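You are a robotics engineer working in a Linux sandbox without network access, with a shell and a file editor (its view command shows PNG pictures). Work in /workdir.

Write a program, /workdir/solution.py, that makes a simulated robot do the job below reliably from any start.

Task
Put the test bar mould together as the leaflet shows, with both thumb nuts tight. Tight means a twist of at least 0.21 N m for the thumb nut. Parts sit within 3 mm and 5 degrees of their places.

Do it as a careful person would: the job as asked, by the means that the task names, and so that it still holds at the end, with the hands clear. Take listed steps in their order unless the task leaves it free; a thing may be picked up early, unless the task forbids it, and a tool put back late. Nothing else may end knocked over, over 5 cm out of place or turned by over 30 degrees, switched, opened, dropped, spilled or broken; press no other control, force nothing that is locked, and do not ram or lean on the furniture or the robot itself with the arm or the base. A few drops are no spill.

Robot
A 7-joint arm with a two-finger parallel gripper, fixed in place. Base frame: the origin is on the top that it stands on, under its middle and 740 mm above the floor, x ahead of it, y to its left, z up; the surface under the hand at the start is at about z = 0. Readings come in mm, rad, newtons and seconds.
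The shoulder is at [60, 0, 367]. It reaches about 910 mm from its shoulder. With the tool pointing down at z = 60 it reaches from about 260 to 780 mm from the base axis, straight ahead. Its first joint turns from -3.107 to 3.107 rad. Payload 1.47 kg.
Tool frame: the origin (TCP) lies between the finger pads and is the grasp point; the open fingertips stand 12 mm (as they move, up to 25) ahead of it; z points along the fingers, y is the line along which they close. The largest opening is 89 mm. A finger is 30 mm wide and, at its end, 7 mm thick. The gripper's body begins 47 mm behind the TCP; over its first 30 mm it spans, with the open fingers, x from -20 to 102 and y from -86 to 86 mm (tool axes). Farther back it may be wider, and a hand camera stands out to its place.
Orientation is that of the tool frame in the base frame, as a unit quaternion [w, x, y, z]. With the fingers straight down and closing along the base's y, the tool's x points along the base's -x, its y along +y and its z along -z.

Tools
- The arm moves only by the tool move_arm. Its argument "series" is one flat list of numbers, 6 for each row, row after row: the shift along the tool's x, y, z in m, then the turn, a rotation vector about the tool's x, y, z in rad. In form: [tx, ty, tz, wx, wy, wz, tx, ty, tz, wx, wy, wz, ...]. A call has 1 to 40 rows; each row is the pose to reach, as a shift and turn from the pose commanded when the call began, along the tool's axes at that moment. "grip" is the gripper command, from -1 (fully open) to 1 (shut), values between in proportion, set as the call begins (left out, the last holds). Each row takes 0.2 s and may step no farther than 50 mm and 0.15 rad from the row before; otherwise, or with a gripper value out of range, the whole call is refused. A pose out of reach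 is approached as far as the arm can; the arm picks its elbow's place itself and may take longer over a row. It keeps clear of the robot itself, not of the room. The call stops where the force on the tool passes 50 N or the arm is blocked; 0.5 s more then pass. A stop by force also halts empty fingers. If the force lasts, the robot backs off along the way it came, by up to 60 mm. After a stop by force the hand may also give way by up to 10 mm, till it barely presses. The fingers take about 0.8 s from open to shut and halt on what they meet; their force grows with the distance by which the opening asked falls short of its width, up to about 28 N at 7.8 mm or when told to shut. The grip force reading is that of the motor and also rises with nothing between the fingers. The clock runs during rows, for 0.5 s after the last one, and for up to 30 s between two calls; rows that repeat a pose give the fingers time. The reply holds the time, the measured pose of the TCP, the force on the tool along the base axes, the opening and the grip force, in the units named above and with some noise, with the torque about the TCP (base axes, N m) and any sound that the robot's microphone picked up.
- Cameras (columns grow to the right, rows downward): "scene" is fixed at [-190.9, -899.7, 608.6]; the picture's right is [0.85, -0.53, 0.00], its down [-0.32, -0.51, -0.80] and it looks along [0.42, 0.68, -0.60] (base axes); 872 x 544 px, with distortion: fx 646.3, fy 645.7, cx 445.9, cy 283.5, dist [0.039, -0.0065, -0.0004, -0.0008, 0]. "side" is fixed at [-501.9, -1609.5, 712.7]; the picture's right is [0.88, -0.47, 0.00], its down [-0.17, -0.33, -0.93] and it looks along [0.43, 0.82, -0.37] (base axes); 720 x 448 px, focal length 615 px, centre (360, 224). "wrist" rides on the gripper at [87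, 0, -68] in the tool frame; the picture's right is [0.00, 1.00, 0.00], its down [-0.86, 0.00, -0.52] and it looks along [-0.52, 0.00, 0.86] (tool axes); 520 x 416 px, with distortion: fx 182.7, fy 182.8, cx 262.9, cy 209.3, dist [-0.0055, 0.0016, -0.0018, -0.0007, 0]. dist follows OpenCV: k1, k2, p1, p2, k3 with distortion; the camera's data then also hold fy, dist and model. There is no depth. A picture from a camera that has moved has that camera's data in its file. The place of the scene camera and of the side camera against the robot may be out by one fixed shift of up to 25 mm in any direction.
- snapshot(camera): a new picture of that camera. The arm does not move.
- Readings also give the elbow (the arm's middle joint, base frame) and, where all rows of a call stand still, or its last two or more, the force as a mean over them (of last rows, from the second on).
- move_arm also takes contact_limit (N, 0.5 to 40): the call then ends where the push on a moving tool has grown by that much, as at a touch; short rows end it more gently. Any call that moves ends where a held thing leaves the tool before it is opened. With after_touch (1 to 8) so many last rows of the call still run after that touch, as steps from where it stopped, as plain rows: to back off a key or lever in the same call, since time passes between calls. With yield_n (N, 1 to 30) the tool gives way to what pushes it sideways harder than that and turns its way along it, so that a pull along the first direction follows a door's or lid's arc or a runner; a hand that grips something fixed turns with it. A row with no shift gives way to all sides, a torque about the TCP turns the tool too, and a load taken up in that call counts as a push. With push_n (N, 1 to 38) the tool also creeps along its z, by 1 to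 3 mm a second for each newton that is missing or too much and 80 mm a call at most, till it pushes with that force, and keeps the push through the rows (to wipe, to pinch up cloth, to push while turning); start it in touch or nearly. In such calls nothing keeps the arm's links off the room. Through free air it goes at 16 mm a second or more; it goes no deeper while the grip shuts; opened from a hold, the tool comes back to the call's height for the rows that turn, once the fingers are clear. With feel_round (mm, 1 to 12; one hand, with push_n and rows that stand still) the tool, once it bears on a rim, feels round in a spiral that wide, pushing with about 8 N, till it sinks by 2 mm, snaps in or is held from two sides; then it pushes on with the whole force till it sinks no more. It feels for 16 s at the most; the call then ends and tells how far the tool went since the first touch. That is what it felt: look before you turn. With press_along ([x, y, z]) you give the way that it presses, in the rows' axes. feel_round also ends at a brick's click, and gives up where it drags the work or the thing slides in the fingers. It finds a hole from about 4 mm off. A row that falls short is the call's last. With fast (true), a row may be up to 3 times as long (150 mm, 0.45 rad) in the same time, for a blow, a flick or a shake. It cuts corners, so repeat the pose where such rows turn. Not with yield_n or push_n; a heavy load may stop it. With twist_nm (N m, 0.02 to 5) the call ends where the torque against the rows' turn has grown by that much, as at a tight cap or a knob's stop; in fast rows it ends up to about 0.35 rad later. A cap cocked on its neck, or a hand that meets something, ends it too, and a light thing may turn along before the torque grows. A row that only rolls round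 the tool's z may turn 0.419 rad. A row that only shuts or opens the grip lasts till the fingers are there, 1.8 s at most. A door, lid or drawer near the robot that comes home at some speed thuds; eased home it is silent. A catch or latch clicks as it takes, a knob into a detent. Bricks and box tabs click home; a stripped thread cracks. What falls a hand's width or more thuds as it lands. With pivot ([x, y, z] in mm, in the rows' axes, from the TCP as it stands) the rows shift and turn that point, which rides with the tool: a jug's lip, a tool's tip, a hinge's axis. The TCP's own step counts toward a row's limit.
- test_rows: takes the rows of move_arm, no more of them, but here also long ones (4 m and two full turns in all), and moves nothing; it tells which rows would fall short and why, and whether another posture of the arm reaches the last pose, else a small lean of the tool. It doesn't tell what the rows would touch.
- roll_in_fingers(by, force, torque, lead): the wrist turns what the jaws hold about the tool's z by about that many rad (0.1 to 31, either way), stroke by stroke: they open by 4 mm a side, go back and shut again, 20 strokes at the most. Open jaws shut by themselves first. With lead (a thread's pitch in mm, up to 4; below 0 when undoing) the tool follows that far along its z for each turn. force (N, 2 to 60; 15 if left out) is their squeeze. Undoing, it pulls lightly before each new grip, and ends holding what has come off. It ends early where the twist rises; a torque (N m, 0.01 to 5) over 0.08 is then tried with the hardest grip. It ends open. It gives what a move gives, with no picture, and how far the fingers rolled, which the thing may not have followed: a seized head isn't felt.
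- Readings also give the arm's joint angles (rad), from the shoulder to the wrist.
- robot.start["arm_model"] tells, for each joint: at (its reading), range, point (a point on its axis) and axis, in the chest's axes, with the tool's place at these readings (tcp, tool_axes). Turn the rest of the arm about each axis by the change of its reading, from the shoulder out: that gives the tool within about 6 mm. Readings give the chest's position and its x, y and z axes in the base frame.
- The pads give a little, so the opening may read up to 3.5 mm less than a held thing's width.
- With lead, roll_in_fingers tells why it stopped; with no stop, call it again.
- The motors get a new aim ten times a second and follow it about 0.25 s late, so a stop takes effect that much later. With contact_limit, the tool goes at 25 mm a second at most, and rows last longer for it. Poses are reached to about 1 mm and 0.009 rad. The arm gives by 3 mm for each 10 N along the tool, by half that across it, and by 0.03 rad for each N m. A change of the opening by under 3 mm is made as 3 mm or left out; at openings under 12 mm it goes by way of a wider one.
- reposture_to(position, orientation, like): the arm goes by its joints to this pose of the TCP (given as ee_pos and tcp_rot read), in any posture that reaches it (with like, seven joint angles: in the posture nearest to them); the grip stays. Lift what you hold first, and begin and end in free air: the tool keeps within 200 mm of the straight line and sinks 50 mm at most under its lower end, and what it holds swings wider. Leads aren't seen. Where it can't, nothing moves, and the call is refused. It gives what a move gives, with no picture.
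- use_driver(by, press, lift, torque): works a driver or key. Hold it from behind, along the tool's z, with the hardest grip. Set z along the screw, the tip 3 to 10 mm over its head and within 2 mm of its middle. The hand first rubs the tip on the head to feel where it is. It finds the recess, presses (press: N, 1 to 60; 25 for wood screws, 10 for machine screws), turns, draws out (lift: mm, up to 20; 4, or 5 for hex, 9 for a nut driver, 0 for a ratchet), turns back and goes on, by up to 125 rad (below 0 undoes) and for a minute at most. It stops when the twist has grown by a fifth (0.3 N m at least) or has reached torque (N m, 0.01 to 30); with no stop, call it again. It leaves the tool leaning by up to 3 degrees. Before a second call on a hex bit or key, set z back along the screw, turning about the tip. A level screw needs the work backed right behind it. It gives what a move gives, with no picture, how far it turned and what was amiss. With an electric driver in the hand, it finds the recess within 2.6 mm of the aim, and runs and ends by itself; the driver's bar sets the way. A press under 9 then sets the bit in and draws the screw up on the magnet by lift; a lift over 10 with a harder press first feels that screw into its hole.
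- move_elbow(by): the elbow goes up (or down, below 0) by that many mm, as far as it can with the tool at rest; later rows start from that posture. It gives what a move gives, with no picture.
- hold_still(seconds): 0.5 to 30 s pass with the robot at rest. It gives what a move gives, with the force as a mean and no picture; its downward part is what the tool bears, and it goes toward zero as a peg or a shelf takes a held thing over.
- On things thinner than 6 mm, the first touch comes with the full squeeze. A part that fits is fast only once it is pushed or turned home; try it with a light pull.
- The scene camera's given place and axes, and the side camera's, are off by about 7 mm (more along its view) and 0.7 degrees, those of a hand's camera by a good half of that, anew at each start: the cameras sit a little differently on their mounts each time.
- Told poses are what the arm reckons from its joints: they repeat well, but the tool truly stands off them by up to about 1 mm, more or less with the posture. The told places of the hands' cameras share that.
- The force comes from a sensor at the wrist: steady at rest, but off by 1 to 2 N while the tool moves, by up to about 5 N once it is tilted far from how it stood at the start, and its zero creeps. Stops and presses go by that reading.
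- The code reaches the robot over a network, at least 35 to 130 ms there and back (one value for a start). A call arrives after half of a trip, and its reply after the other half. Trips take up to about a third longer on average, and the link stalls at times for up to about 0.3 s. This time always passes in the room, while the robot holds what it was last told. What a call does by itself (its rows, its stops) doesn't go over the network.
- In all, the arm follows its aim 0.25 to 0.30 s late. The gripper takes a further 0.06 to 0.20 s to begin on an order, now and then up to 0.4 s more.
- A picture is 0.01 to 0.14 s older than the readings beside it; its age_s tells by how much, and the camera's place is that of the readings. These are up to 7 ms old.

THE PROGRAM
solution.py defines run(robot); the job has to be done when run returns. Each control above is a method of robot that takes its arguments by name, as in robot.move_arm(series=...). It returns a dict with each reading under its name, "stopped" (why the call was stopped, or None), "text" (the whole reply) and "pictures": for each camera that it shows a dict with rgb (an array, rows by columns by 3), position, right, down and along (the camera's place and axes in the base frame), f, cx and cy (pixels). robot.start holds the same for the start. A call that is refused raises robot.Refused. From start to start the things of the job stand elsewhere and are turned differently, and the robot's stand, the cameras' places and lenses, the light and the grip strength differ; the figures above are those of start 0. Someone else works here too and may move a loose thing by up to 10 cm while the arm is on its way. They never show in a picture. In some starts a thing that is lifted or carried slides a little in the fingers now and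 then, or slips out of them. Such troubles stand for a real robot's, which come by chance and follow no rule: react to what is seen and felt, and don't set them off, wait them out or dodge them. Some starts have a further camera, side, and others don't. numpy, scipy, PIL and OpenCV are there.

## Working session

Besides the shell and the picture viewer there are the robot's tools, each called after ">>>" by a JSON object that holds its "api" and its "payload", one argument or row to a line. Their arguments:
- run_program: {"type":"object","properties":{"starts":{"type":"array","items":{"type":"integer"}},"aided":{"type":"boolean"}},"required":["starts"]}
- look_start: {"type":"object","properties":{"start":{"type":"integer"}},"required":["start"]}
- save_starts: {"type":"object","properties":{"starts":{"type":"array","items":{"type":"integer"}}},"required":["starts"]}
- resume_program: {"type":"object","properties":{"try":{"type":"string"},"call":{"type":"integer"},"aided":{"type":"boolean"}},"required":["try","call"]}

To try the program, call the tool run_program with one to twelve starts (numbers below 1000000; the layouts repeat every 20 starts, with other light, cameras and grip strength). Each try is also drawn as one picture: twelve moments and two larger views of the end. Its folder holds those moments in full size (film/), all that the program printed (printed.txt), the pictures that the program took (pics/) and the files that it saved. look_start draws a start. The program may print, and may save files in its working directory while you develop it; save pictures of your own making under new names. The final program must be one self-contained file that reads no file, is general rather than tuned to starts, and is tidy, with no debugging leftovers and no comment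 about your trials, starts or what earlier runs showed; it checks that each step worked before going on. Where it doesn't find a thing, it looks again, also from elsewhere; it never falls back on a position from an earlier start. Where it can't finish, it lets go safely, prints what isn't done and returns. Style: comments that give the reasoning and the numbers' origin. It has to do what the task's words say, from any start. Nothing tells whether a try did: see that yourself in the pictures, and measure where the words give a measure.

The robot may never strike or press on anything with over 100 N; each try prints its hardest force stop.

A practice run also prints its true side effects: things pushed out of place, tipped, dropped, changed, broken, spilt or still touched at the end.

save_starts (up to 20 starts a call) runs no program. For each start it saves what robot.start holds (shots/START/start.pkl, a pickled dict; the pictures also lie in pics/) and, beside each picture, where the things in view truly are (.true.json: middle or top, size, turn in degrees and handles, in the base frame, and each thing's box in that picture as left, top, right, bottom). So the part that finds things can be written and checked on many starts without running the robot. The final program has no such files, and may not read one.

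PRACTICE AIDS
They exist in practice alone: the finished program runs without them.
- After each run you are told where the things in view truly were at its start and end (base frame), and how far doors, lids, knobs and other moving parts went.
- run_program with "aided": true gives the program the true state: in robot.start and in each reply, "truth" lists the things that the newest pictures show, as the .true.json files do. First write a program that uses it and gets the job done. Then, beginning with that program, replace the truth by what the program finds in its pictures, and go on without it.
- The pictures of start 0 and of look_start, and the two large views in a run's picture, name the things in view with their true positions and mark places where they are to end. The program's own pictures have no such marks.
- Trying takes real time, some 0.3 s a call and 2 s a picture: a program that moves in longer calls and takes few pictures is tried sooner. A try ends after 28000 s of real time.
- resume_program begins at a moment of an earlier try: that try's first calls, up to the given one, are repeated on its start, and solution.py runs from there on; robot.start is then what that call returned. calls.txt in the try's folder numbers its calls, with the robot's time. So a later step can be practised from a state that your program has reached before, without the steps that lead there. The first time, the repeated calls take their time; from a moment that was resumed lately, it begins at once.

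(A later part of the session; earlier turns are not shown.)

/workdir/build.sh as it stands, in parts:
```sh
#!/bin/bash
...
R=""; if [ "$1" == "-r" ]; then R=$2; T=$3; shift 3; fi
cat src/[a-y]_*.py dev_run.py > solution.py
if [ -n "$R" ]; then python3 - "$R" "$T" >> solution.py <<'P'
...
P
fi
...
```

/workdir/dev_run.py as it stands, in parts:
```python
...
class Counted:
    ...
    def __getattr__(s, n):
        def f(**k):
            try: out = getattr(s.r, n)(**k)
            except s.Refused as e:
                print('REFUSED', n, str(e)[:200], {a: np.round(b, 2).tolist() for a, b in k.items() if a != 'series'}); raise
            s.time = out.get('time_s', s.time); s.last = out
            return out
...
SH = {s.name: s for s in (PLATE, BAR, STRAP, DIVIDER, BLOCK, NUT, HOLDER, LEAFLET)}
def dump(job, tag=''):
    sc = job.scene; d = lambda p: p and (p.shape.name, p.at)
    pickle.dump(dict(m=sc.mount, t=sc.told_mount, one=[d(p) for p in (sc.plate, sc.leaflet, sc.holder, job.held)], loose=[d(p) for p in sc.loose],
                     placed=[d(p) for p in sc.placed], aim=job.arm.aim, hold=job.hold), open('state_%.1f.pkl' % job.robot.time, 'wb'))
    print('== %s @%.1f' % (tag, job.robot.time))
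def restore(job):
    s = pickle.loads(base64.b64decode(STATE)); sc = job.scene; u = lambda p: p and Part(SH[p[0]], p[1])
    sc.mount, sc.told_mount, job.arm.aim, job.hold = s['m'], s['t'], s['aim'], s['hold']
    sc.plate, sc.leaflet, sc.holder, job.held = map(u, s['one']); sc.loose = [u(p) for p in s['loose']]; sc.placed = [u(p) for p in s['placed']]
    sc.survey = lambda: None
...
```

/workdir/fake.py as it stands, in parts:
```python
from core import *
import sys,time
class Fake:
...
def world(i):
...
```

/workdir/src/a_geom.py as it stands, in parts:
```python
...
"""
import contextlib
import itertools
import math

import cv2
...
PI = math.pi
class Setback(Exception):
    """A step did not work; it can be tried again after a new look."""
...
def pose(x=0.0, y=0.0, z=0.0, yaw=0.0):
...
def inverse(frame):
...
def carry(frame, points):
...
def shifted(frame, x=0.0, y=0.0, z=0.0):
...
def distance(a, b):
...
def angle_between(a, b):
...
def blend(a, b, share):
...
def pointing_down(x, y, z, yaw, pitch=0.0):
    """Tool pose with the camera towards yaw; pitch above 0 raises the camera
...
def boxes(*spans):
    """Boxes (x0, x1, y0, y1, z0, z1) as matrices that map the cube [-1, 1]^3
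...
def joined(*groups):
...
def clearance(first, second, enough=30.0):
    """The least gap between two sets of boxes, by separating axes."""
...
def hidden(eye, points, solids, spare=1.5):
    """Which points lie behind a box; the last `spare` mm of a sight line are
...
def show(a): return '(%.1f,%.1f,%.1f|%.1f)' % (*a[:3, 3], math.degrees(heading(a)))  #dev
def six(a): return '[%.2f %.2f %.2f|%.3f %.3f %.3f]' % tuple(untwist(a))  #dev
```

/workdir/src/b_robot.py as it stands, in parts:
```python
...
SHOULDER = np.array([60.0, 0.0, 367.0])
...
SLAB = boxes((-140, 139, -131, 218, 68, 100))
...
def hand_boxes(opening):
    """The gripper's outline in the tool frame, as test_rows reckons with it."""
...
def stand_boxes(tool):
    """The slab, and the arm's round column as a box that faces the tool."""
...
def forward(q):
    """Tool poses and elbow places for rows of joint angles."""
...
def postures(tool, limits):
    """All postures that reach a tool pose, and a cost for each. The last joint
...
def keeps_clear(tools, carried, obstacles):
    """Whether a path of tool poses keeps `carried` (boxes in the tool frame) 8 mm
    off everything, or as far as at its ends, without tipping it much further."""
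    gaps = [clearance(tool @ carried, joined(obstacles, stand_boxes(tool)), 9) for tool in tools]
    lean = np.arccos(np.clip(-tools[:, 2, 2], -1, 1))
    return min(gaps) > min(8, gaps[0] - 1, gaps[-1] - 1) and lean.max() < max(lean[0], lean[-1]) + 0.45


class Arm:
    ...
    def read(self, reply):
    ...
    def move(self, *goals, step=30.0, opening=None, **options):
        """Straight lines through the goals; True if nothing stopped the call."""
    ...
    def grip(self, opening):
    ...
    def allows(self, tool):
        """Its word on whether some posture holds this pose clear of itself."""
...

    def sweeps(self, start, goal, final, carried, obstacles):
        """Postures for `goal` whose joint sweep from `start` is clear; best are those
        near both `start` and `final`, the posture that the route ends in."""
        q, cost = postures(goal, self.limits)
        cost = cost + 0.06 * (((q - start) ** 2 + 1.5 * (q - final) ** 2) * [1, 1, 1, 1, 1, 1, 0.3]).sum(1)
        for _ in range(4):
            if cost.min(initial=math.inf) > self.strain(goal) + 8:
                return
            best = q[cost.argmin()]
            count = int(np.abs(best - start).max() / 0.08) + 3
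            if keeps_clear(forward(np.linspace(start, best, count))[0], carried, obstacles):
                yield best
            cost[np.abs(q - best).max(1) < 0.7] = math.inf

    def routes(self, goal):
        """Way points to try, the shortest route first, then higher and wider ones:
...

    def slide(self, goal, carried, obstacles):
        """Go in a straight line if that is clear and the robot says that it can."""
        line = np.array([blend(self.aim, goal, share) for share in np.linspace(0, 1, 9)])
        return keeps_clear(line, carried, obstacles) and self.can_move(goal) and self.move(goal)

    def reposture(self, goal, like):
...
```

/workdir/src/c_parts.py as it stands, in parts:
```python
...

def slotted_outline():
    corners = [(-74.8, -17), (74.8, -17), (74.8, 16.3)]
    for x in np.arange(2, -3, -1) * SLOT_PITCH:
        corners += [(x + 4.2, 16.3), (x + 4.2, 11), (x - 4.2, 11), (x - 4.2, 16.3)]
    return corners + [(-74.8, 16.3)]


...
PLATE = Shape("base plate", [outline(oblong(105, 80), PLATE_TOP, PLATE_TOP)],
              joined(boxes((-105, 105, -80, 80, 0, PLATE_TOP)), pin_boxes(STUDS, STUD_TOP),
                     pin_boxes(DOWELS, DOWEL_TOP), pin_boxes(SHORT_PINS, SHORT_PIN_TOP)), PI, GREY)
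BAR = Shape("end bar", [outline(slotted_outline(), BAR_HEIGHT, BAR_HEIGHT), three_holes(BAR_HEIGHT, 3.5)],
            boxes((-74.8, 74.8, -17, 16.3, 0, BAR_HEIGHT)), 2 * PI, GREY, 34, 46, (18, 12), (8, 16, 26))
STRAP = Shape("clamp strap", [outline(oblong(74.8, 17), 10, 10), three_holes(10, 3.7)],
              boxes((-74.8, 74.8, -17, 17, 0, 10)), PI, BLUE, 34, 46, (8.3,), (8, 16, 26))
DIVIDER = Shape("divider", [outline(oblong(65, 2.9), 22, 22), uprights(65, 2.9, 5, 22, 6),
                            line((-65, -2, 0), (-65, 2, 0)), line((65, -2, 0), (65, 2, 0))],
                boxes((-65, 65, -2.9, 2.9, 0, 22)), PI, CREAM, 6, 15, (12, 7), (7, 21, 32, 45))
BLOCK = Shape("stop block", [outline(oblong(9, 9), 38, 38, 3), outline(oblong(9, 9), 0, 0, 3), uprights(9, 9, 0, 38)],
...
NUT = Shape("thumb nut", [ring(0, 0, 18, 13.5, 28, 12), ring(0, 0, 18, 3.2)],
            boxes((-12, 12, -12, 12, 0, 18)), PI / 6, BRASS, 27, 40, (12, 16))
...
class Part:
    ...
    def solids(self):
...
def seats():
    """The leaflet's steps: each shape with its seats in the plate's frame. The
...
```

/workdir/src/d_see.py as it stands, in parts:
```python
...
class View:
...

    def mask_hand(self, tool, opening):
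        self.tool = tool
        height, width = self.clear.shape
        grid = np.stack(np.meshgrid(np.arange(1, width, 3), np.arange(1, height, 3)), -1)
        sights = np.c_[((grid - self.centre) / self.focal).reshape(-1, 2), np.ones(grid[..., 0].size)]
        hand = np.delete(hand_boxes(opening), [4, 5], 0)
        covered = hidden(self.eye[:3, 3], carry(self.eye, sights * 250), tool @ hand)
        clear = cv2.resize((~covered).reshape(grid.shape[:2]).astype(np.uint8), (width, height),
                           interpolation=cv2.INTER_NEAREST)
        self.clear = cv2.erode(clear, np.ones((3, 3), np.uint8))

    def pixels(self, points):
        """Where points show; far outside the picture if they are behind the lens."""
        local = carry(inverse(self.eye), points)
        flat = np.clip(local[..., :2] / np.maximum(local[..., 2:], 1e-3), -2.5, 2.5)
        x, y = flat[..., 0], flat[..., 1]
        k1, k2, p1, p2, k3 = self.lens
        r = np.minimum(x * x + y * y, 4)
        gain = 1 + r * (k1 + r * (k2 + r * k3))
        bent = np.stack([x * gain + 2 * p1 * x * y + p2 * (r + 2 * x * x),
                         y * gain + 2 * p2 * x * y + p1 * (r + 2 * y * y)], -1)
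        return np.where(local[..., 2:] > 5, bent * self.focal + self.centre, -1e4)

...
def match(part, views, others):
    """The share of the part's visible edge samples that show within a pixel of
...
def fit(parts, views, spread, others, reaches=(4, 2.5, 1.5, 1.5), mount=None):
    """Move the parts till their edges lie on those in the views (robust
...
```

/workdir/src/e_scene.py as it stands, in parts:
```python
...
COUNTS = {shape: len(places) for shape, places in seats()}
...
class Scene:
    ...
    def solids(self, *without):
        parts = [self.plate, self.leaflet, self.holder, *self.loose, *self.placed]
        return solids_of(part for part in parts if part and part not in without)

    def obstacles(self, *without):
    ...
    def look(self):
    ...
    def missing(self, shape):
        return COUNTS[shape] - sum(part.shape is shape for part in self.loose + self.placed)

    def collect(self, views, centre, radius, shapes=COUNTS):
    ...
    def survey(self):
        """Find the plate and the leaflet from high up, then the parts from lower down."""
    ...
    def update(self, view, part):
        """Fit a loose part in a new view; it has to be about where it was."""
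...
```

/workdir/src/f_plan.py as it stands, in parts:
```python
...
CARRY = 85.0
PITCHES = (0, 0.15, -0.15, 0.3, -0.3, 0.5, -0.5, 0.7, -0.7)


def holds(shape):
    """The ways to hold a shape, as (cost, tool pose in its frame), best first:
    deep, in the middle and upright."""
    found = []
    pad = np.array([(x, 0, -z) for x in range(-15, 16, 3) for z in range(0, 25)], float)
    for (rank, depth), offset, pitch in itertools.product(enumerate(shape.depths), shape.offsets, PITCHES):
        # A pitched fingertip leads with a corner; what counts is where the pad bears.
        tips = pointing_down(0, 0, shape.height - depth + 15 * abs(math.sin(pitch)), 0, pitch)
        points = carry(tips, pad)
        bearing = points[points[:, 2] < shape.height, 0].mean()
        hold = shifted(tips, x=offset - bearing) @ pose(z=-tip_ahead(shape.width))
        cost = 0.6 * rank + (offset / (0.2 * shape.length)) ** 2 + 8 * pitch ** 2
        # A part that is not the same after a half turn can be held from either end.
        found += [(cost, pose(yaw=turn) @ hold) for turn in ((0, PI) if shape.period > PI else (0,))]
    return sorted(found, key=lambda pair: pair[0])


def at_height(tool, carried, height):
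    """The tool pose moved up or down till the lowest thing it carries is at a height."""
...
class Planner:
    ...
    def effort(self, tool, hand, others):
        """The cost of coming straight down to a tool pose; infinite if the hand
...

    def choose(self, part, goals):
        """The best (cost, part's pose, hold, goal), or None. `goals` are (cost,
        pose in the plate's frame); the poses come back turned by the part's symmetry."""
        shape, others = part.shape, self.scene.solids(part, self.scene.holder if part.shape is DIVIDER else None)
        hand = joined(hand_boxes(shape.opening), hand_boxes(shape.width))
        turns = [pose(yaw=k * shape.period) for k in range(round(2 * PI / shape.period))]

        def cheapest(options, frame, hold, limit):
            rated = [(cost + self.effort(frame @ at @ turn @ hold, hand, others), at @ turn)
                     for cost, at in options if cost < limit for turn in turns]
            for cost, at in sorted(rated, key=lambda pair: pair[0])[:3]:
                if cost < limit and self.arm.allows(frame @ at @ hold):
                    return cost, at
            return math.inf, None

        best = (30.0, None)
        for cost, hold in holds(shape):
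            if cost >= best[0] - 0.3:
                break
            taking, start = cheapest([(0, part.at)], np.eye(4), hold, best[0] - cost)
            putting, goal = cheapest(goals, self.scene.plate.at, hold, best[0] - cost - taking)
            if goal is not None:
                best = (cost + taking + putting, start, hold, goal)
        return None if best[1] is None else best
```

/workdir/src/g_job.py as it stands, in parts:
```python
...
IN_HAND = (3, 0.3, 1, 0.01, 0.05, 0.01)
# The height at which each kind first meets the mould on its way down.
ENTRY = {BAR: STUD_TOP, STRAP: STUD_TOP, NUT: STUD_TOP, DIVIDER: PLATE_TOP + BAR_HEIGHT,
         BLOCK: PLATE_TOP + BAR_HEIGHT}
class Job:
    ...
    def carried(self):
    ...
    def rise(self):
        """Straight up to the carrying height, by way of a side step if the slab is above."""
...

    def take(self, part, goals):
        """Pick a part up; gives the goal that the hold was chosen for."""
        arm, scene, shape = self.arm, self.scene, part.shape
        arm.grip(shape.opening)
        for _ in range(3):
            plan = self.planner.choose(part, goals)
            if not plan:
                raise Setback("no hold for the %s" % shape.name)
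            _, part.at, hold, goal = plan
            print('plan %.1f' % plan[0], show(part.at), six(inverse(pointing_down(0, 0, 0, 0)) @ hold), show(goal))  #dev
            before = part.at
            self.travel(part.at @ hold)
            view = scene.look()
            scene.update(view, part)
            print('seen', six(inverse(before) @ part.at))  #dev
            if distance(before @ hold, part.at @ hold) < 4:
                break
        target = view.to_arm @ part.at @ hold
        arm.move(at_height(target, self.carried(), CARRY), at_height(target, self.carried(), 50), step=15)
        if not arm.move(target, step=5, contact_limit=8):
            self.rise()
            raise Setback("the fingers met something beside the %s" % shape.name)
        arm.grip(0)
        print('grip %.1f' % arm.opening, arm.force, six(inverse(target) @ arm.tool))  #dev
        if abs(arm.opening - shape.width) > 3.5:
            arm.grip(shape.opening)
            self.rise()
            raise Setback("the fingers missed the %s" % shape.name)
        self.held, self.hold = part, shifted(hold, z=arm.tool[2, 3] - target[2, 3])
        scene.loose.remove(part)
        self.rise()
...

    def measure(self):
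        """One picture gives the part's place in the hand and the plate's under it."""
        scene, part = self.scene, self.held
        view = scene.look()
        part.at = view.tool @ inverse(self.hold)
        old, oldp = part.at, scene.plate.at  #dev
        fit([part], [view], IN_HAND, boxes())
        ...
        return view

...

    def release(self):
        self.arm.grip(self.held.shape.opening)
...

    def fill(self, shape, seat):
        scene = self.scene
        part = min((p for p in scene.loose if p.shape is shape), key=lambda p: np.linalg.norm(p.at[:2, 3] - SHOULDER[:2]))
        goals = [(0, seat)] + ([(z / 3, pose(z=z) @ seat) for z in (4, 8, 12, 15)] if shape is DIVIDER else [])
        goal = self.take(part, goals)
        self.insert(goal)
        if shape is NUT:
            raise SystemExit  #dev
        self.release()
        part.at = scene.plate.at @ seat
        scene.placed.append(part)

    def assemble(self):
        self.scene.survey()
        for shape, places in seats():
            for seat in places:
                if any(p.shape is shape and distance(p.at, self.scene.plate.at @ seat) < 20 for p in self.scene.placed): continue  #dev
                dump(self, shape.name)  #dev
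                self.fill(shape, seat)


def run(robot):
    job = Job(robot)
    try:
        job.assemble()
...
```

View /workdir/v/a.png

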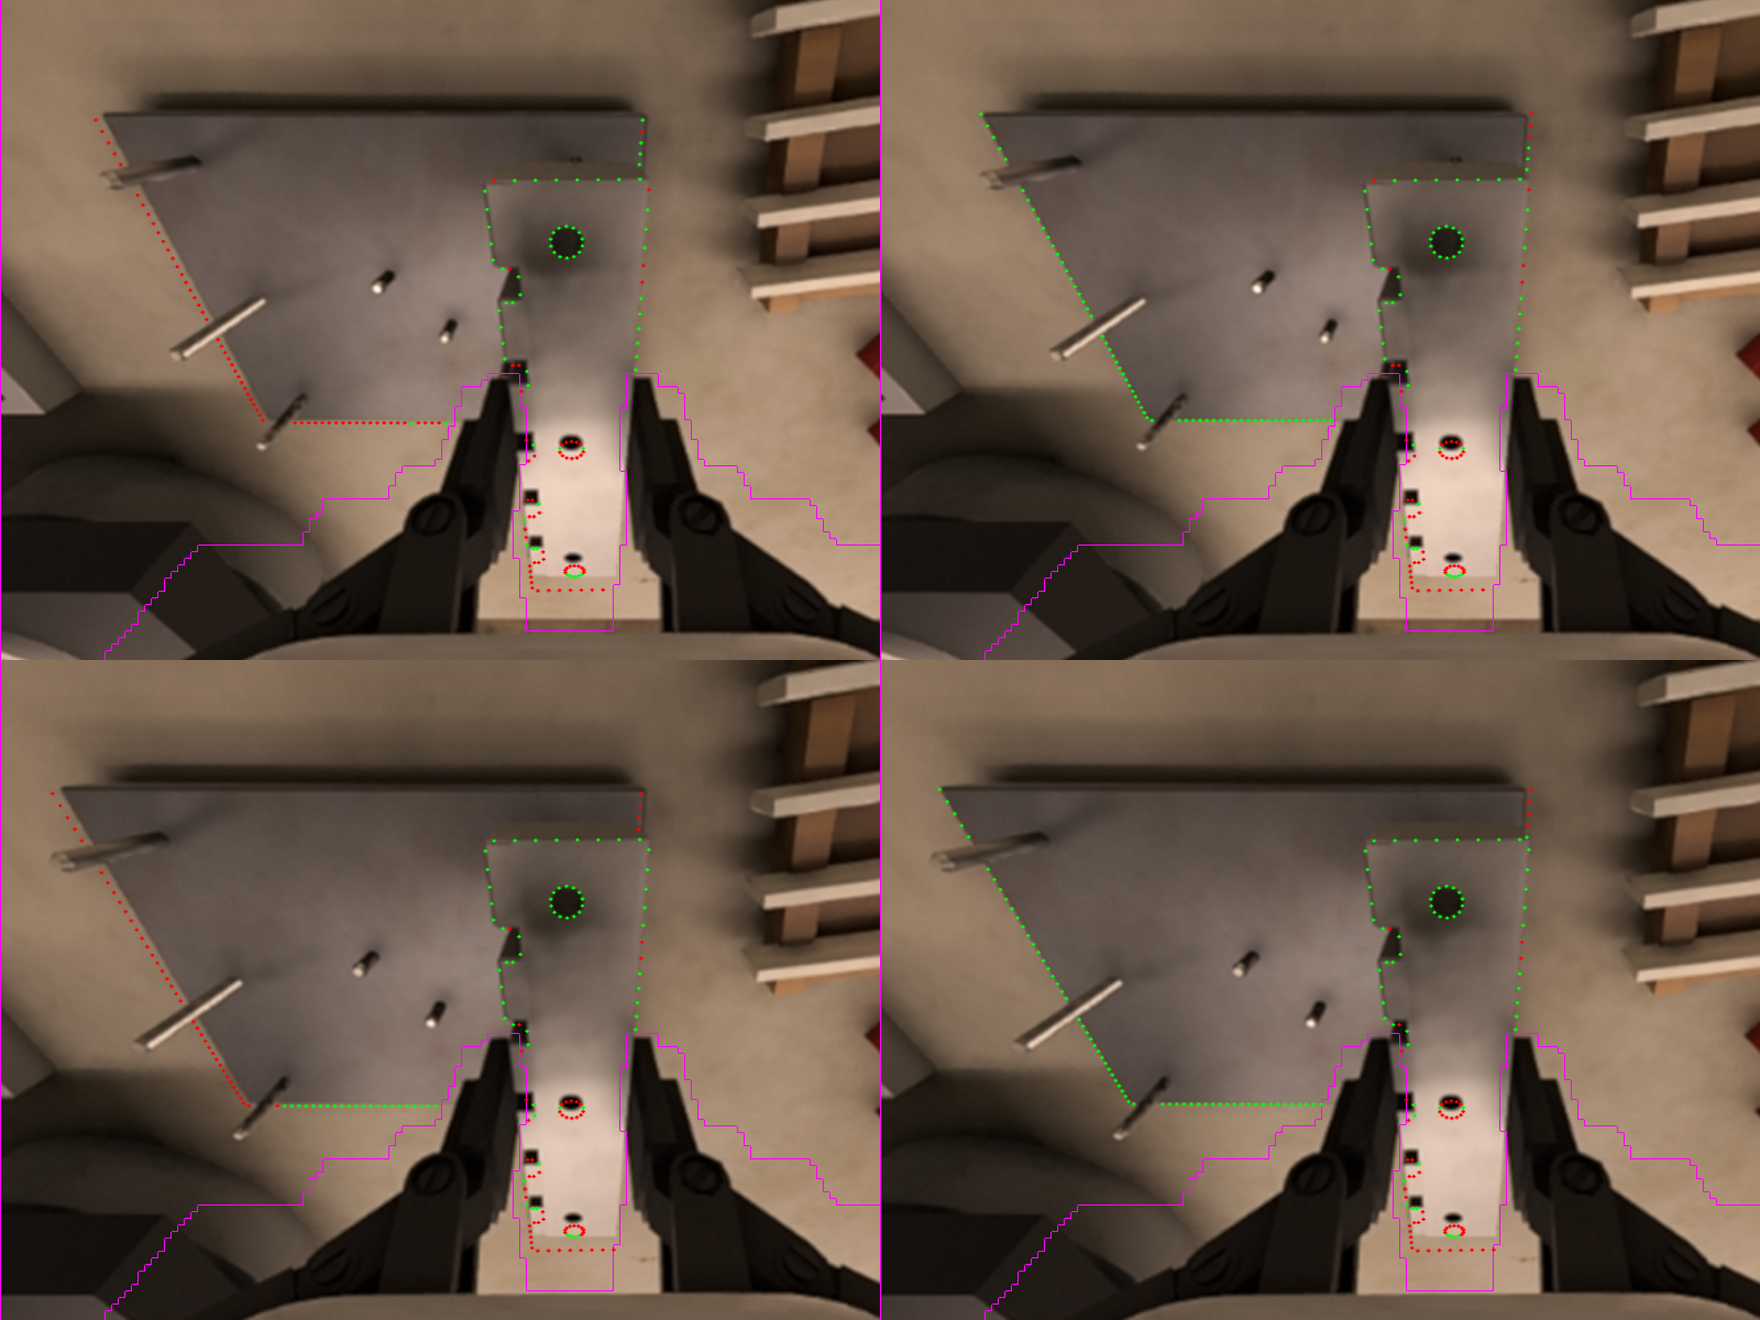

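```bash
cd /workdir && cat > t13.py <<'E'
from fake import *
r,j=world(7); arm=j.arm; sc=j.scene
hold=pointing_down(0,0,39.67,0); j.held=Part(DIVIDER,np.eye(4)); j.hold=hold; arm.opening=r.gap=6
for yaw in (0,PI):
  goal=at_height(sc.plate.at@pose(0,-52,33,yaw)@hold,j.carried(),CARRY)
  q,c=postures(goal,arm.limits); print('goal',show(goal),len(q),q[c.argmin()],c.min(),clearance(goal@j.carried(),stand_boxes(goal)))
  for ya in (-130,50):
    st=pointing_down(247,-136,125,math.radians(ya)); q0,c0=postures(st,arm.limits); q0=q0[c0.argmin()]; arm.aim=st; arm.joints=q0
    print(' from',q0)
    for way in list(arm.routes(goal))[:5]:
        joints=q0; out=[]
        for p in way:
            joints=None if joints is None else next(arm.sweeps(joints,p,q[c.argmin()],j.carried(),sc.obstacles()),None); out.append(joints)
        print('   ',out)
E
python3 t13.py; awk '{print $4}' runs/012_start7/calls.txt | tail -8
```

```text
goal (188.0,50.0,124.7|-90.0) 302 [-0.624 -0.197  0.807  2.916 -2.759 -0.388 -1.754] 0.9352535399971333 8.225507536657176
 from [-1.235 -0.407  0.841  3.049  0.704  0.473  1.186]
    [None]
    [array([ 0.183, -0.302,  0.227,  2.947,  0.142,  0.494,  1.846]), None]
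    [array([-0.696, -0.299,  0.081,  2.948,  0.05 ,  0.492,  1.606]), None]
    [array([-0.696, -0.299,  0.081,  2.948,  0.05 ,  0.492,  1.606]), array([ 0.26 , -0.298,  0.135,  2.948,  0.084,  0.491,  1.886]), None]
    [array([-0.696, -0.299,  0.081,  2.948,  0.05 ,  0.492,  1.606]), array([-0.179, -0.298,  0.061,  2.949,  0.038,  0.49 ,  1.766]), array([ 0.299, -0.297,  0.088,  2.948,  0.055,  0.49 ,  1.906]), None]
 from [-1.233 -0.406  0.838  3.049  0.702  0.472 -1.954]
    [None]
    [array([ 0.145, -0.305,  0.273,  2.946,  0.171,  0.496,  1.826]), None]
    [array([-0.654, -0.298,  0.03 ,  2.949,  0.019,  0.491, -1.514]), None]
    [array([-0.654, -0.298,  0.03 ,  2.949,  0.019,  0.491, -1.514]), array([ 0.26 , -0.298,  0.135,  2.948,  0.084,  0.491,  1.886]), None]
    [array([-0.654, -0.298,  0.03 ,  2.949,  0.019,  0.491, -1.514]), array([-0.158, -0.297,  0.036,  2.949,  0.022,  0.49 ,  0.206]), array([ 0.299, -0.297,  0.088,  2.948,  0.055,  0.49 ,  1.906]), None]
goal (188.0,50.0,124.7|90.0) 276 [-0.626 -0.197  0.808  2.916 -2.758 -0.389  1.386] 0.9353552239879568 8.225507536657176
 from [-1.235 -0.407  0.841  3.049  0.704  0.473  1.186]
    [None]
    [array([ 0.263, -0.298,  0.131,  2.948,  0.082,  0.491, -1.254]), array([-0.626, -0.197,  0.808,  2.916, -2.758, -0.389,  1.386])]
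    [array([-0.657, -0.298,  0.034,  2.949,  0.021,  0.491,  1.626]), None]
    [array([-0.657, -0.298,  0.034,  2.949,  0.021,  0.491,  1.626]), array([ 0.38 , -0.296, -0.01 ,  2.949, -0.006,  0.489, -1.194]), None]
    [array([-0.657, -0.298,  0.034,  2.949,  0.021,  0.491,  1.626]), array([ 0.228, -0.318, -0.427,  2.943, -0.271,  0.506, -2.734]), array([ 0.419, -0.297, -0.056,  2.949, -0.035,  0.49 , -1.174]), None]
 from [-1.233 -0.406  0.838  3.049  0.702  0.472 -1.954]
    [None]
    [array([ 0.263, -0.298,  0.131,  2.948,  0.082,  0.491, -1.254]), array([-0.626, -0.197,  0.808,  2.916, -2.758, -0.389,  1.386])]
    [array([-0.615, -0.298, -0.017,  2.949, -0.01 ,  0.491, -1.494]), None]
    [array([-0.615, -0.298, -0.017,  2.949, -0.01 ,  0.491, -1.494]), array([ 0.341, -0.297,  0.037,  2.949,  0.023,  0.489, -1.214]), None]
    [array([-0.615, -0.298, -0.017,  2.949, -0.01 ,  0.491, -1.494]), array([-0.059, -0.298, -0.083,  2.948, -0.052,  0.491, -1.314]), array([ 0.38 , -0.296, -0.01 ,  2.949, -0.006,  0.489, -1.194]), None]
test_rows
test_rows
reposture_to
snapshot
move_arm
move_arm
move_arm
move_arm
```

```bash
cd /workdir && python3 - <<'E'
s=open('src/b_robot.py').read()
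a=s.index("    def sweeps("); b=s.index("    def slide(")
s=s[:a]+'''    def sweeps(self, start, goal, like, carried, obstacles):
        """Postures for `goal` whose joint sweep from `start` is clear, best first;
        with `like`, those near that posture."""
        q, cost = postures(goal, self.limits)
        for other, weight in ((start, 0.06), (start if like is None else like, 0.03 if like is None else 0.6)):
            cost = cost + weight * ((q - other) ** 2 * [1, 1, 1, 1, 1, 1, 0.3]).sum(1)
        limit = cost.min(initial=math.inf) + 4
        for _ in range(4):
            if not (cost < limit).any():
                return
            best = q[cost.argmin()]
            count = int(np.abs(best - start).max() / 0.08) + 3
            if keeps_clear(forward(np.linspace(start, best, count))[0], carried, obstacles):
                yield best
            cost[np.abs(q - best).max(1) < 0.7] = math.inf

    def routes(self, goal):
        """Routes as lists of (pose, posture to be like), the shortest first. Close to
        its column the arm is folded tight and can't turn the wrist over, so the
        others leave in the present posture and come back in the last one."""
        q, cost = postures(goal, self.limits)
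        if not len(q):
            return
        ends, first, last = [self.aim, goal], self.joints, q[cost.argmin()]
        radius = [math.hypot(*(t[:2, 3] - SHOULDER[:2])) for t in ends]
        bearing = [math.atan2(t[1, 3], t[0, 3] - SHOULDER[0]) for t in ends]
        yield [(goal, None)]
        for lift, least in ((25, 260), (70, 320), (70, 0), (130, 290), (230, 330)):
            way = []
            for share in (0, 0.5, 1):
                point = blend(*ends, share)
                r, b = max(least, np.interp(share, [0, 1], radius)), np.interp(share, [0, 1], bearing)
                point[:3, 3] = SHOULDER[0] + r * math.cos(b), r * math.sin(b), point[2, 3] + lift
                way.append(point)
            out, middle, back, end = zip(way + [goal], (first, None, last, last))
            yield from ([back, end], [out, (goal, None)], [out, back, end], [out, middle, back, end])

    def travel(self, goal, load, obstacles):
        """Go through free air, by the joints where that works, since it resets the posture."""
        carried = joined(hand_boxes(self.opening), load)
        if distance(self.aim, goal) < 60 and angle_between(self.aim, goal) < 0.2 and self.slide(goal, carried, obstacles):
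            return
        for route in self.routes(goal):
            joints = self.joints
            for point, like in route:
                joints = None if joints is None else next(self.sweeps(joints, point, like, carried, obstacles), None)
            if joints is not None and all(self.hop(point, like, carried, obstacles) for point, like in route):
                return
        print('joints', self.joints.round(2))  #dev
        raise Setback("no clear way to %s" % goal[:3, 3].round())

    def hop(self, goal, like, carried, obstacles):
        for posture in itertools.islice(self.sweeps(self.joints, goal, like, carried, obstacles), 2):
            with contextlib.suppress(self.robot.Refused):
                self.reposture(goal, posture)
                return True
        return distance(self.aim, goal) < 150 and self.slide(goal, carried, obstacles)

'''+s[b:]
s=s.replace("max(lean[0], lean[-1]) + 0.45","max(lean[0], lean[-1]) + 0.75")
open('src/b_robot.py','w').write(s)

s=open('src/a_geom.py').read()
s=s.replace("import contextlib\n","import contextlib\nimport copy\nimport heapq\n")
open('src/a_geom.py','w').write(s)

s=open('src/c_parts.py').read()
s=s.replace("(18, 12), (8, 16, 26))","(18, 12), (8, 16, 26, 40))").replace("(8.3,), (8, 16, 26))","(8.3,), (8, 16, 26, 40, 55))").replace("(7, 21, 32, 45))","(7, 21, 32, 45, 56))")
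s=s.replace('''def slotted_outline''','''def assembled(parts):
    """The plate as one shape with the (shape, seat) parts that are in place. Only
    bars and straps sit snugly enough for their edges to tell where it is."""
    mould = copy.copy(PLATE)
    for shape, seat in parts:
        mould.solids = joined(mould.solids, seat @ shape.solids)
        if shape in (BAR, STRAP):
            rows = shape.edges
            mould.edges = np.vstack([mould.edges, np.c_[carry(seat, rows[:, :3]), rows[:, 3:6] @ seat[:3, :3].T, rows[:, 6]]])
    return mould


def slotted_outline''')
open('src/c_parts.py','w').write(s)

s=open('src/e_scene.py').read()
s=s.replace("parts = [self.plate, self.leaflet, self.holder, *self.loose, *self.placed]","parts = [self.plate, self.leaflet, self.holder, *self.loose]")
s=s.replace("""        return COUNTS[shape] - sum(part.shape is shape for part in self.loose + self.placed)
""","""        shapes = [part.shape for part in self.loose] + [kind for kind, _ in self.placed]
        return COUNTS[shape] - shapes.count(shape)

    def place(self, shape, seat):
        self.placed.append((shape, seat))
        self.plate.shape = assembled(self.placed)
""")
open('src/e_scene.py','w').write(s)

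s=open('src/f_plan.py').read()
s=s[:s.index("    def choose(")]+'''    def choose(self, parts, goals):
        """The cheapest plan that takes one of some like parts to one of the goals
        (cost, pose in the plate's frame), or None: a best-first search."""
        shape, scene = parts[0].shape, self.scene
        hand = joined(hand_boxes(shape.opening), hand_boxes(shape.width))
        turns = [pose(yaw=k * shape.period) for k in range(round(2 * PI / shape.period))]
        order, refused = itertools.count(), set()

        def best(places, frame, hold, others):
            rated = [(cost + self.effort(frame @ at @ turn @ hold, hand, others), at @ turn)
                     for cost, at in places for turn in turns]
            return sorted((pair for pair in rated if pair[0] < math.inf), key=lambda pair: pair[0])[:3]

        def allowed(tool):
            if tool.tobytes() in refused or not self.arm.allows(tool):
                refused.add(tool.tobytes())
            return tool.tobytes() not in refused

        queue = [(cost, next(order), hold, None) for cost, hold in holds(shape)]
        while queue:
            cost, _, hold, plan = heapq.heappop(queue)
            if plan and allowed(scene.plate.at @ plan.goal @ hold) and allowed(plan.start @ hold):
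                print('plan %.1f' % cost, show(plan.start), six(inverse(pointing_down(0, 0, 0, 0)) @ hold), show(plan.goal), len(refused))  #dev
                return plan
            if not plan:
                ends = best(goals, scene.plate.at, hold, scene.solids(*parts))
                for part in parts if ends else ():
                    starts = best([(0, part.at)], np.eye(4), hold, scene.solids(part))
                    for (taking, start), (putting, goal) in itertools.product(starts, ends):
                        heapq.heappush(queue, (cost + taking + putting, next(order), hold, Plan(part, start, hold, goal)))
        return None
'''
s=s.replace('''

def holds(shape):''','''
# The part, its pose as the hold sees it, the tool's pose in its frame, and
# the pose in the plate's frame to bring it to.
Plan = collections.namedtuple("Plan", "part start hold goal")


def holds(shape):''',1).replace("0.7, -0.7)","0.7, -0.7, 0.9, -0.9)")
open('src/f_plan.py','w').write(s)
s=open('src/a_geom.py').read()
s=s.replace("import contextlib\n","import collections\nimport contextlib\n")
open('src/a_geom.py','w').write(s)

s=open('src/g_job.py').read()
a=s.index("    def take("); b=s.index("        target = view.to_arm @ part.at @ hold")
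s=s[:a]+'''    def take(self, plan):
        """Pick a part up."""
        arm, scene, (part, before, hold, _) = self.arm, self.scene, plan
        shape, part.at = part.shape, before
        self.travel(part.at @ hold)
        view = scene.look()
        scene.update(view, part)
        print('seen', six(inverse(before) @ part.at))  #dev
'''+s[b:]
s=s.replace("""        self.rise()
        return goal
""","""        self.rise()
""")
a=s.index("    def measure("); b=s.index("    def release(")
s=s[:a]+'''    def measure(self, views):
        """Add a picture to those of this visit to the mould; it gives the part's place
        in the hand and, with the others, the mould's place under it."""
        scene, part = self.scene, self.held
        view = scene.look()
        part.at = view.tool @ inverse(self.hold)
        old = part.at  #dev
        fit([part], [view], IN_HAND, boxes())
        self.hold = inverse(part.at) @ view.tool
        print('hand', six(inverse(old) @ part.at), '%.2f %d' % match(part, [view], boxes()), end=' ')  #dev
        view.mask(part.solids)
        views.append(view)
        others = joined(SLAB, scene.solids(scene.plate))
        mould = Part(scene.plate.shape, scene.plate.at)
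        fit([mould], views[-2:], AS_SEEN, others)
        print('plate', six(inverse(scene.plate.at) @ mould.at), '%.2f %d' % match(mould, [view], others))  #dev
        return view.to_arm @ mould.at

    def insert(self, goal):
        """Lower the held part to a pose in the plate's frame."""
        arm, scene, shape, views = self.arm, self.scene, self.held.shape, []
        over = pose(z=ENTRY[shape] + 5 - goal[2, 3]) @ goal
        # The first look is from one side, where the part hides other things than
        # at the seat: towards the plate's middle and away from the robot.
        aside = scene.plate.at @ shifted(goal, x=-goal[0, 3] / 2) @ self.hold
        outward = aside[:2, 3] - SHOULDER[:2]
        self.travel(shifted(aside, *(25 * outward / np.linalg.norm(outward))))
        plate = self.measure(views)
        self.travel(plate @ goal @ self.hold)
        for attempt in range(3):
            arm.move(plate @ over @ self.hold, step=10)
            plate = self.measure(views)
            arm.move(plate @ pose(z=-2) @ over @ self.hold)
            target = plate @ goal @ self.hold
            arm.move(shifted(target, z=-1.5), step=2.5, contact_limit=8)
            short = arm.tool[2, 3] - target[2, 3]
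            print('down short %.1f' % short, arm.force, six(inverse(target) @ arm.tool), bool(arm.stopped))  #dev
            if shape is NUT: dump(self, 'nut down'); raise SystemExit  #dev
            if short < 2:
                return
        raise Setback("the %s did not go in" % shape.name)

'''+s[b:]
a=s.index("    def fill("); b=s.index("def run(")
s=s[:a]+'''    def fill(self, shape, seat):
        scene = self.scene
        goals = [(0, seat)] + ([(z / 3, pose(z=z) @ seat) for z in (4, 8, 12, 15)] if shape is DIVIDER else [])
        self.arm.grip(shape.opening)
        plan = self.planner.choose([part for part in scene.loose if part.shape is shape], goals)
        if not plan:
            raise Setback("no hold for the %s" % shape.name)
        self.take(plan)
        self.insert(plan.goal)
        self.release()
        scene.place(shape, seat)

    def assemble(self):
        scene = self.scene
        scene.survey()
        for shape, places in seats():
            # Seats near the robot are the hardest, so they get the choice of parts.
            for seat in sorted(places, key=lambda at: (scene.plate.at @ at)[0, 3]):
                if any(k is shape and distance(at, seat) < 5 for k, at in scene.placed): continue  #dev
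                dump(self, shape.name)  #dev
                self.fill(shape, seat)


'''+s[b:]
s=s.replace('''# The height at which each''','''# How far the mould may seem off in a picture: the arm's errors lift and tilt it a little.
AS_SEEN = (3, 3, 1.5, 0.004, 0.004, 0.02)
# The height at which each''')
open('src/g_job.py','w').write(s)

s=open('src/d_see.py').read()
a=s.index("    def mask_hand("); b=s.index("    def pixels(")
s=s[:a]+'''    def mask_hand(self, tool, opening):
        self.tool = tool
        self.clear[:] = 1
        self.mask(tool @ np.delete(hand_boxes(opening), [4, 5], 0))

    def mask(self, solids):
        """Leave out the pixels that boxes near the camera cover."""
        height, width = self.clear.shape
        grid = np.stack(np.meshgrid(np.arange(1, width, 3), np.arange(1, height, 3)), -1)
        sights = np.c_[((grid - self.centre) / self.focal).reshape(-1, 2), np.ones(grid[..., 0].size)]
        covered = hidden(self.eye[:3, 3], carry(self.eye, sights * 250), solids)
        clear = cv2.resize((~covered).reshape(grid.shape[:2]).astype(np.uint8), (width, height),
                           interpolation=cv2.INTER_NEAREST)
        self.clear &= cv2.erode(clear, np.ones((3, 3), np.uint8))

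'''+s[b:]
open('src/d_see.py','w').write(s)
s=open('dev_run.py').read()
s=s.replace("placed=[d(p) for p in sc.placed]","placed=[(k.name, a) for k, a in sc.placed]").replace("sc.placed = [u(p) for p in s['placed']]","[sc.place(SH[k], a) for k, a in s['placed']]")
s=s.replace("print('REFUSED', n, str(e)[:200], {a: np.round(b, 2).tolist() for a, b in k.items() if a != 'series'})","print('REF', *([np.round(k['position']), np.round(k['like'], 1)] if 'like' in k else [n, str(e)[:200]]))")
open('dev_run.py','w').write(s)
s=open('fake.py').read()
a=s.index("        for seat in places:")
s=s[:a]+'''        for seat in sorted(places,key=lambda at:(sc.plate.at@at)[0,3]):
            parts=[p for p in sc.loose if p.shape is shape]; part=parts[0]
            goals=[(0,seat)]+([(z/3,pose(z=z)@seat) for z in (4,8,12,15)] if shape is DIVIDER else [])
            r.width=0; arm.grip(shape.opening); r.n=0
            with contextlib.redirect_stdout(io.StringIO()) as f: plan=j.planner.choose(parts,goals)
            msg=shape.name.split()[-1][:3]
            if plan:
                part,part.at,hold,goal=plan; msg+='%.0f'%float(f.getvalue().split()[1]); r.log=[]
                try:
                    j.travel(part.at@hold); msg+=':%d'%len(r.log); r.log=[]; arm.move(part.at@hold); r.width=shape.width; arm.grip(0); j.held,j.hold=part,hold; sc.loose.remove(part); j.rise()
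                    aside=sc.plate.at@shifted(goal,x=-goal[0,3]/2)@hold; o=aside[:2,3]-SHOULDER[:2]
                    j.travel(shifted(aside,*(25*o/np.linalg.norm(o)))); j.travel(sc.plate.at@goal@hold); msg+='%d'%len(r.log); arm.move(sc.plate.at@goal@hold)
                except Setback as e: msg+=' NOWAY'
                j.held=None; j.rise()
            else: msg+=' NOPLAN'
            if part in sc.loose: sc.loose.remove(part)
            sc.place(shape,seat); out.append(msg)
    print(i,round(time.time()-t),' '.join(out),flush=True)
'''
s=s.replace("import sys,time","import sys,time,io")
open('fake.py','w').write(s)
E
export OMP_NUM_THREADS=1 OPENBLAS_NUM_THREADS=1; (python3 fake.py 0 1 2 3 4 5 6 7 8 9 > o1.txt 2>&1 &); python3 fake.py 10 11 12 13 14 15 16 17 18 19 > o2.txt 2>&1; sleep 15; cat o1.txt o2.txt; ./build.sh
```

```text
0 17 bar1:11 bar2:11 div1:11 div2:11 div2:11 div2:11 div2:11 blo1:11 blo2:11 blo2:11 str2:11 str2:11 nut0:11 nut0:11
1 26 bar1:11 bar0:11 div9:11 div2:11 div2:11 div3:11 div3:11 blo1:11 blo2:11 blo4:21 str3:11 str2:11 nut1:11 nut0:14
2 26 bar1:11 bar1:11 div9:11 div3:11 div3:11 div3:11 div2:11 blo2:11 blo2:11 blo2:11 str3:11 str2:11 nut1:11 nut0:21
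3 16 bar1:11 bar2:12 div1:11 div2:11 div2:11 div2:11 div2:11 blo1:11 blo2:11 blo2:11 str2:11 str3:11 nut0:11 nut0:11
4 20 bar0:11 bar2:11 div1:11 div2:11 div2:11 div2:11 div2:11 blo1:11 blo2:11 blo2:11 str2:11 str6:13 nut0:11 nut1:11
5 18 bar2:12 bar6:12 div1:11 div2:11 div2:11 div2:11 div2:11 blo1:11 blo1:11 blo1:11 str2:12 str NOPLAN nut0:12 nut0:11
6 18 bar1:11 bar2:12 div1:11 div2:11 div2:11 div2:11 div2:11 blo1:11 blo2:11 blo2:11 str2:11 str3:11 nut0:11 nut0:11
7 28 bar1:11 bar1:11 div8:11 div3:12 div3:14 div3:11 div2:11 blo2:11 blo2:11 blo2:11 str3:11 str2:11 nut1:11 nut0:21
8 16 bar0:11 bar2:11 div1:11 div2:11 div2:11 div2:11 div2:11 blo1:11 blo2:11 blo2:11 str2:11 str2:11 nut0:11 nut1:11
9 21 bar1:11 bar2:11 div1:11 div2:11 div2:11 div2:11 div2:11 blo1:11 blo2:11 blo2:11 str2:11 str3:11 nut0:11 nut1:11
10 19 bar1:11 bar2:21 div1:11 div2:11 div2:11 div2:11 div2:11 blo1:11 blo2:11 blo2:11 str2:11 str2:42 nut0:11 nut0:21
11 18 bar0:12 bar2:12 div1:11 div2:11 div2:11 div2:11 div2:11 blo1:11 blo1:11 blo2:11 str NOPLAN str NOPLAN nut0:12 nut3:11
12 16 bar0:11 bar2:11 div1:11 div2:11 div2:11 div2:11 div2:11 blo1:11 blo2:11 blo2:11 str2:11 str3:11 nut0:11 nut0:11
13 16 bar1:11 bar2:12 div1:11 div2:11 div2:11 div2:11 div2:11 blo1:11 blo2:11 blo3:11 str2:11 str3:12 nut0:11 nut2:12
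14 27 bar1:11 bar2:11 div8:11 div3:11 div3:11 div3:11 div2:11 blo2:11 blo2:11 blo2:11 str2:11 str6:12 nut0:11 nut1:11
15 20 bar1:11 bar2:11 div1:21 div2:11 div2:11 div2:11 div2:11 blo1:11 blo2:11 blo2:11 str2:11 str3:11 nut0:11 nut1:11
16 29 bar1:11 bar2:11 div8:11 div3:11 div3:11 div3:11 div2:11 blo2:11 blo2:11 blo2:11 str3:11 str2:11 nut1:11 nut0:11
17 31 bar1:11 bar1:11 div9:11 div2:11 div3:11 div3:11 div7:11 blo1:11 blo2:11 blo NOPLAN str3:11 str2:11 nut1:11 nut0:21
18 17 bar1:11 bar1:11 div1:11 div2:11 div2:11 div2:11 div2:11 blo1:11 blo2:11 blo2:11 str2:11 str2:11 nut0:11 nut0:11
19 19 bar0:12 bar3:14 div1:11 div2:11 div2:11 div2:11 div2:11 blo1:11 blo1:11 blo2:11 str NOPLAN str NOPLAN nut0:12 nut0:21
1210 solution.py
```

>>> {"api": "run_program", "payload": {
  "starts": [0,7],
  "aided": true
}}

```text
start 0: the program ran to its end; ended at 84 s after 33 calls; force stops 0; side effects: none; picture: runs/013_start0/film.png
truly, at the start (base frame, mm): slotted end bar middle [190.0, -66.0, 11.0], turned -88.0 degrees; clamp strap middle [366.0, 59.0, 5.0], turned -90.0 degrees; slotted end bar middle [243.0, -5.0, 11.0], turned -89.0 degrees; clamp strap middle [321.0, 147.0, 5.0], turned -98.0 degrees; divider strip middle [261.0, -468.0, 23.0], turned -82.0 degrees; divider strip middle [293.0, -463.0, 23.0], turned -82.0 degrees; divider strip middle [325.0, -459.0, 23.0], turned -82.0 degrees; divider strip middle [356.0, -454.0, 23.0], turned -82.0 degrees; divider strip middle [388.0, -450.0, 23.0], turned -82.0 degrees; stop block middle [199.0, -500.0, 19.0], turned -119.0 degrees; stop block middle [139.0, -530.0, 19.0], turned -117.0 degrees; stop block middle [241.0, -569.0, 19.0], turned -57.0 degrees; thumb nut middle [195.0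, -652.0, 9.0], turned -110.0 degrees; thumb nut middle [356.0, -587.0, 9.0], turned -82.0 degrees; mould base plate middle [240.0, -250.0, 33.0], turned -90.0 degrees; divider holder middle [325.0, -459.0, 10.0], turned -82.0 degrees
truly, at the end (base frame, mm): slotted end bar middle [190.0, -66.0, 11.0], turned -88.0 degrees; clamp strap middle [366.0, 59.0, 5.0], turned -90.0 degrees; slotted end bar middle [304.0, 14.0, 11.0], turned -89.0 degrees; clamp strap middle [321.0, 147.0, 5.0], turned -98.0 degrees; divider strip middle [261.0, -468.0, 23.0], turned -82.0 degrees; divider strip middle [293.0, -463.0, 23.0], turned -82.0 degrees; divider strip middle [325.0, -459.0, 23.0], turned -82.0 degrees; divider strip middle [356.0, -454.0, 23.0], turned -82.0 degrees; divider strip middle [388.0, -450.0, 23.0], turned -82.0 degrees; stop block middle [199.0, -500.0, 19.0], turned -119.0 degrees; stop block middle [139.0, -530.0, 19.0], turned -117.0 degrees; stop block middle [241.0, -569.0, 19.0], turned -57.0 degrees; thumb nut middle [195.0, -652.0, 9.0], turned -110.0 degrees; thumb nut middle [356.0, -587.0, 9.0], turned -82.0 degrees; mould base plate middle [240.0, -250.0, 33.0], turned -90.0 degrees
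mount [1.44 -1.10 -6.48|-0.005 0.005 0.000] plate (240.4,-250.0,0.0|90.1) [2, 5, 3, 2, 2]
pins [-79.4 -61.9]
mount [2.43 -0.29 -6.17|-0.003 0.003 -0.000] plate (240.2,-250.8,-0.0|-89.9) [0, 5, 0, 0, 2]
mount [2.39 -0.28 -5.92|-0.002 0.003 -0.000] plate (239.8,-250.7,-0.0|-90.0) [0, 0, 0, 0, 0]
== end bar @48.5
plan 1.4 (243.1,-5.7,0.0|1.0) [-1.68 0.00 -30.38|0.000 0.150 0.000] (-77.3,0.0,18.0|-90.0) 0
REF [241.  -6. 110.] [-1.2 -0.2  0.7  3.  -2.2 -0.2  1.7]
update 0.99 151 seen [1.23 -1.14 0.00|-0.000 0.000 -0.004]
Not done: the fingers met something beside the end bar

start 7: the program ran to its end; ended at 127 s after 69 calls; force stops 0; side effects: mould comb0 is still touched; picture: runs/013_start7/film.png
truly, at the start (base frame, mm): slotted end bar middle [201.0, 229.0, 11.0], turned -85.0 degrees; clamp strap middle [236.0, 371.0, 5.0], turned -82.0 degrees; slotted end bar middle [204.0, 306.0, 11.0], turned -86.0 degrees; clamp strap middle [165.0, 439.0, 5.0], turned -96.0 degrees; divider strip middle [247.0, -137.0, 23.0], turned -130.0 degrees; divider strip middle [272.0, -157.0, 23.0], turned -130.0 degrees; divider strip middle [296.0, -178.0, 23.0], turned -130.0 degrees; divider strip middle [321.0, -198.0, 23.0], turned -130.0 degrees; divider strip middle [345.0, -219.0, 23.0], turned -130.0 degrees; stop block middle [134.0, -262.0, 19.0], turned -124.0 degrees; stop block middle [121.0, -318.0, 19.0], turned -93.0 degrees; stop block middle [187.0, -319.0, 19.0], turned -94.0 degrees; thumb nut middle [107.0, -372.0, 9.0], turned -114.0 degrees; thumb nut middle [224.0, -405.0, 9.0], turned -64.0 degrees; leaflet middle [514.0, -75.0, 133.0], turned -91.0 degrees; divider holder middle [296.0, -178.0, 10.0], turned -130.0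 degrees
truly, at the end (base frame, mm): slotted end bar middle [239.0, 127.0, 30.0], turned 90.0 degrees; clamp strap middle [236.0, 371.0, 5.0], turned -82.0 degrees; slotted end bar middle [239.0, -26.0, 29.0], turned -90.0 degrees; clamp strap middle [165.0, 439.0, 5.0], turned -96.0 degrees; divider strip middle [247.0, -137.0, 23.0], turned -130.0 degrees; divider strip middle [272.0, -157.0, 23.0], turned -130.0 degrees; divider strip middle [296.0, -178.0, 23.0], turned -130.0 degrees; divider strip middle [321.0, -198.0, 23.0], turned -130.0 degrees; divider strip middle [345.0, -219.0, 23.0], turned -130.0 degrees; stop block middle [134.0, -262.0, 19.0], turned -124.0 degrees; stop block middle [121.0, -318.0, 19.0], turned -93.0 degrees; stop block middle [187.0, -319.0, 19.0], turned -94.0 degrees; thumb nut middle [107.0, -372.0, 9.0], turned -114.0 degrees; thumb nut middle [224.0, -405.0, 9.0], turned -64.0 degrees; mould base plate middle [240.0, 50.0, 33.0], turned -90.0 degrees; divider holder middle [296.0, -178.0, 10.0], turned -130.0 degrees
mount [-1.01 -0.92 -2.88|0.004 0.003 -0.001] plate (240.2,51.2,0.0|90.0) [2, 5, 3, 2, 2]
pins [-64.9 -43.7]
mount [-0.73 -0.81 -1.90|0.005 0.003 -0.001] plate (240.2,51.2,0.0|-90.1) [0, 5, 0, 0, 2]
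mount [-1.09 -1.09 -1.57|0.004 0.003 -0.000] plate (240.6,51.1,0.0|-90.1) [0, 0, 0, 0, 0]
== end bar @44.8
plan 1.2 (204.6,307.8,0.0|4.3) [3.37 0.00 -31.76|0.000 -0.300 0.000] (77.3,0.0,18.0|90.0) 0
update 1.00 151 seen [0.22 -1.19 0.00|0.000 0.000 -0.002]
grip 34.0 [ 0.  -0.9 -0.4] [-0.06 0.06 0.67|-0.000 -0.000 0.003]
hand [1.32 -0.28 1.21|-0.002 -0.003 -0.001] 0.96 118 plate [-0.74 -0.87 0.04|-0.000 -0.000 -0.001] 0.91 140
hand [0.05 -0.09 0.05|-0.003 -0.000 0.000] 0.95 119 plate [-0.72 -0.73 -0.17|0.004 0.000 0.000] 0.97 106
down short 1.5 [ 1.4 -1.7 -2.9] [0.56 0.19 -1.79|0.000 -0.002 -0.000] True
== end bar @94.2
plan 1.1 (200.9,230.6,-0.0|4.8) [14.32 0.00 -30.38|0.000 0.150 0.000] (-77.3,0.0,18.0|-90.0) 0
update 1.00 143 seen [-0.80 -0.75 0.00|0.000 0.000 0.000]
grip 34.0 [-0.1  0.6  0.3] [0.15 0.11 -0.39|-0.002 -0.003 0.000]
hand [0.23 -0.33 1.61|-0.001 0.004 0.000] 0.95 110 plate [-0.32 -0.47 -0.12|-0.000 -0.006 -0.003] 0.92 222
hand [-0.03 -0.11 -0.09|-0.005 0.001 0.000] 0.97 110 plate [-0.43 -0.71 -0.09|-0.000 -0.012 -0.004] 0.93 131
down short 50.0 [-0.2 -0.4 -2.6] [7.81 -0.19 -49.40|0.003 0.001 -0.000] True
hand [0.04 -0.10 0.06|-0.004 -0.001 -0.000] 0.95 110 plate [-0.54 -1.24 0.22|0.004 -0.010 0.003] 0.96 131
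down short 49.1 [ 0.1 -0.5 -2.8] [7.91 -0.67 -48.43|0.000 0.005 -0.001] True
hand [-0.01 -0.06 0.03|-0.002 0.000 -0.000] 0.95 110 plate [-0.62 -1.05 0.30|0.004 -0.009 0.003] 0.96 130
down short 3.1 [ 0.4 -1.2 -3. ] [0.40 -0.66 -3.06|-0.000 -0.002 0.001] True
Not done: the end bar did not go in
```

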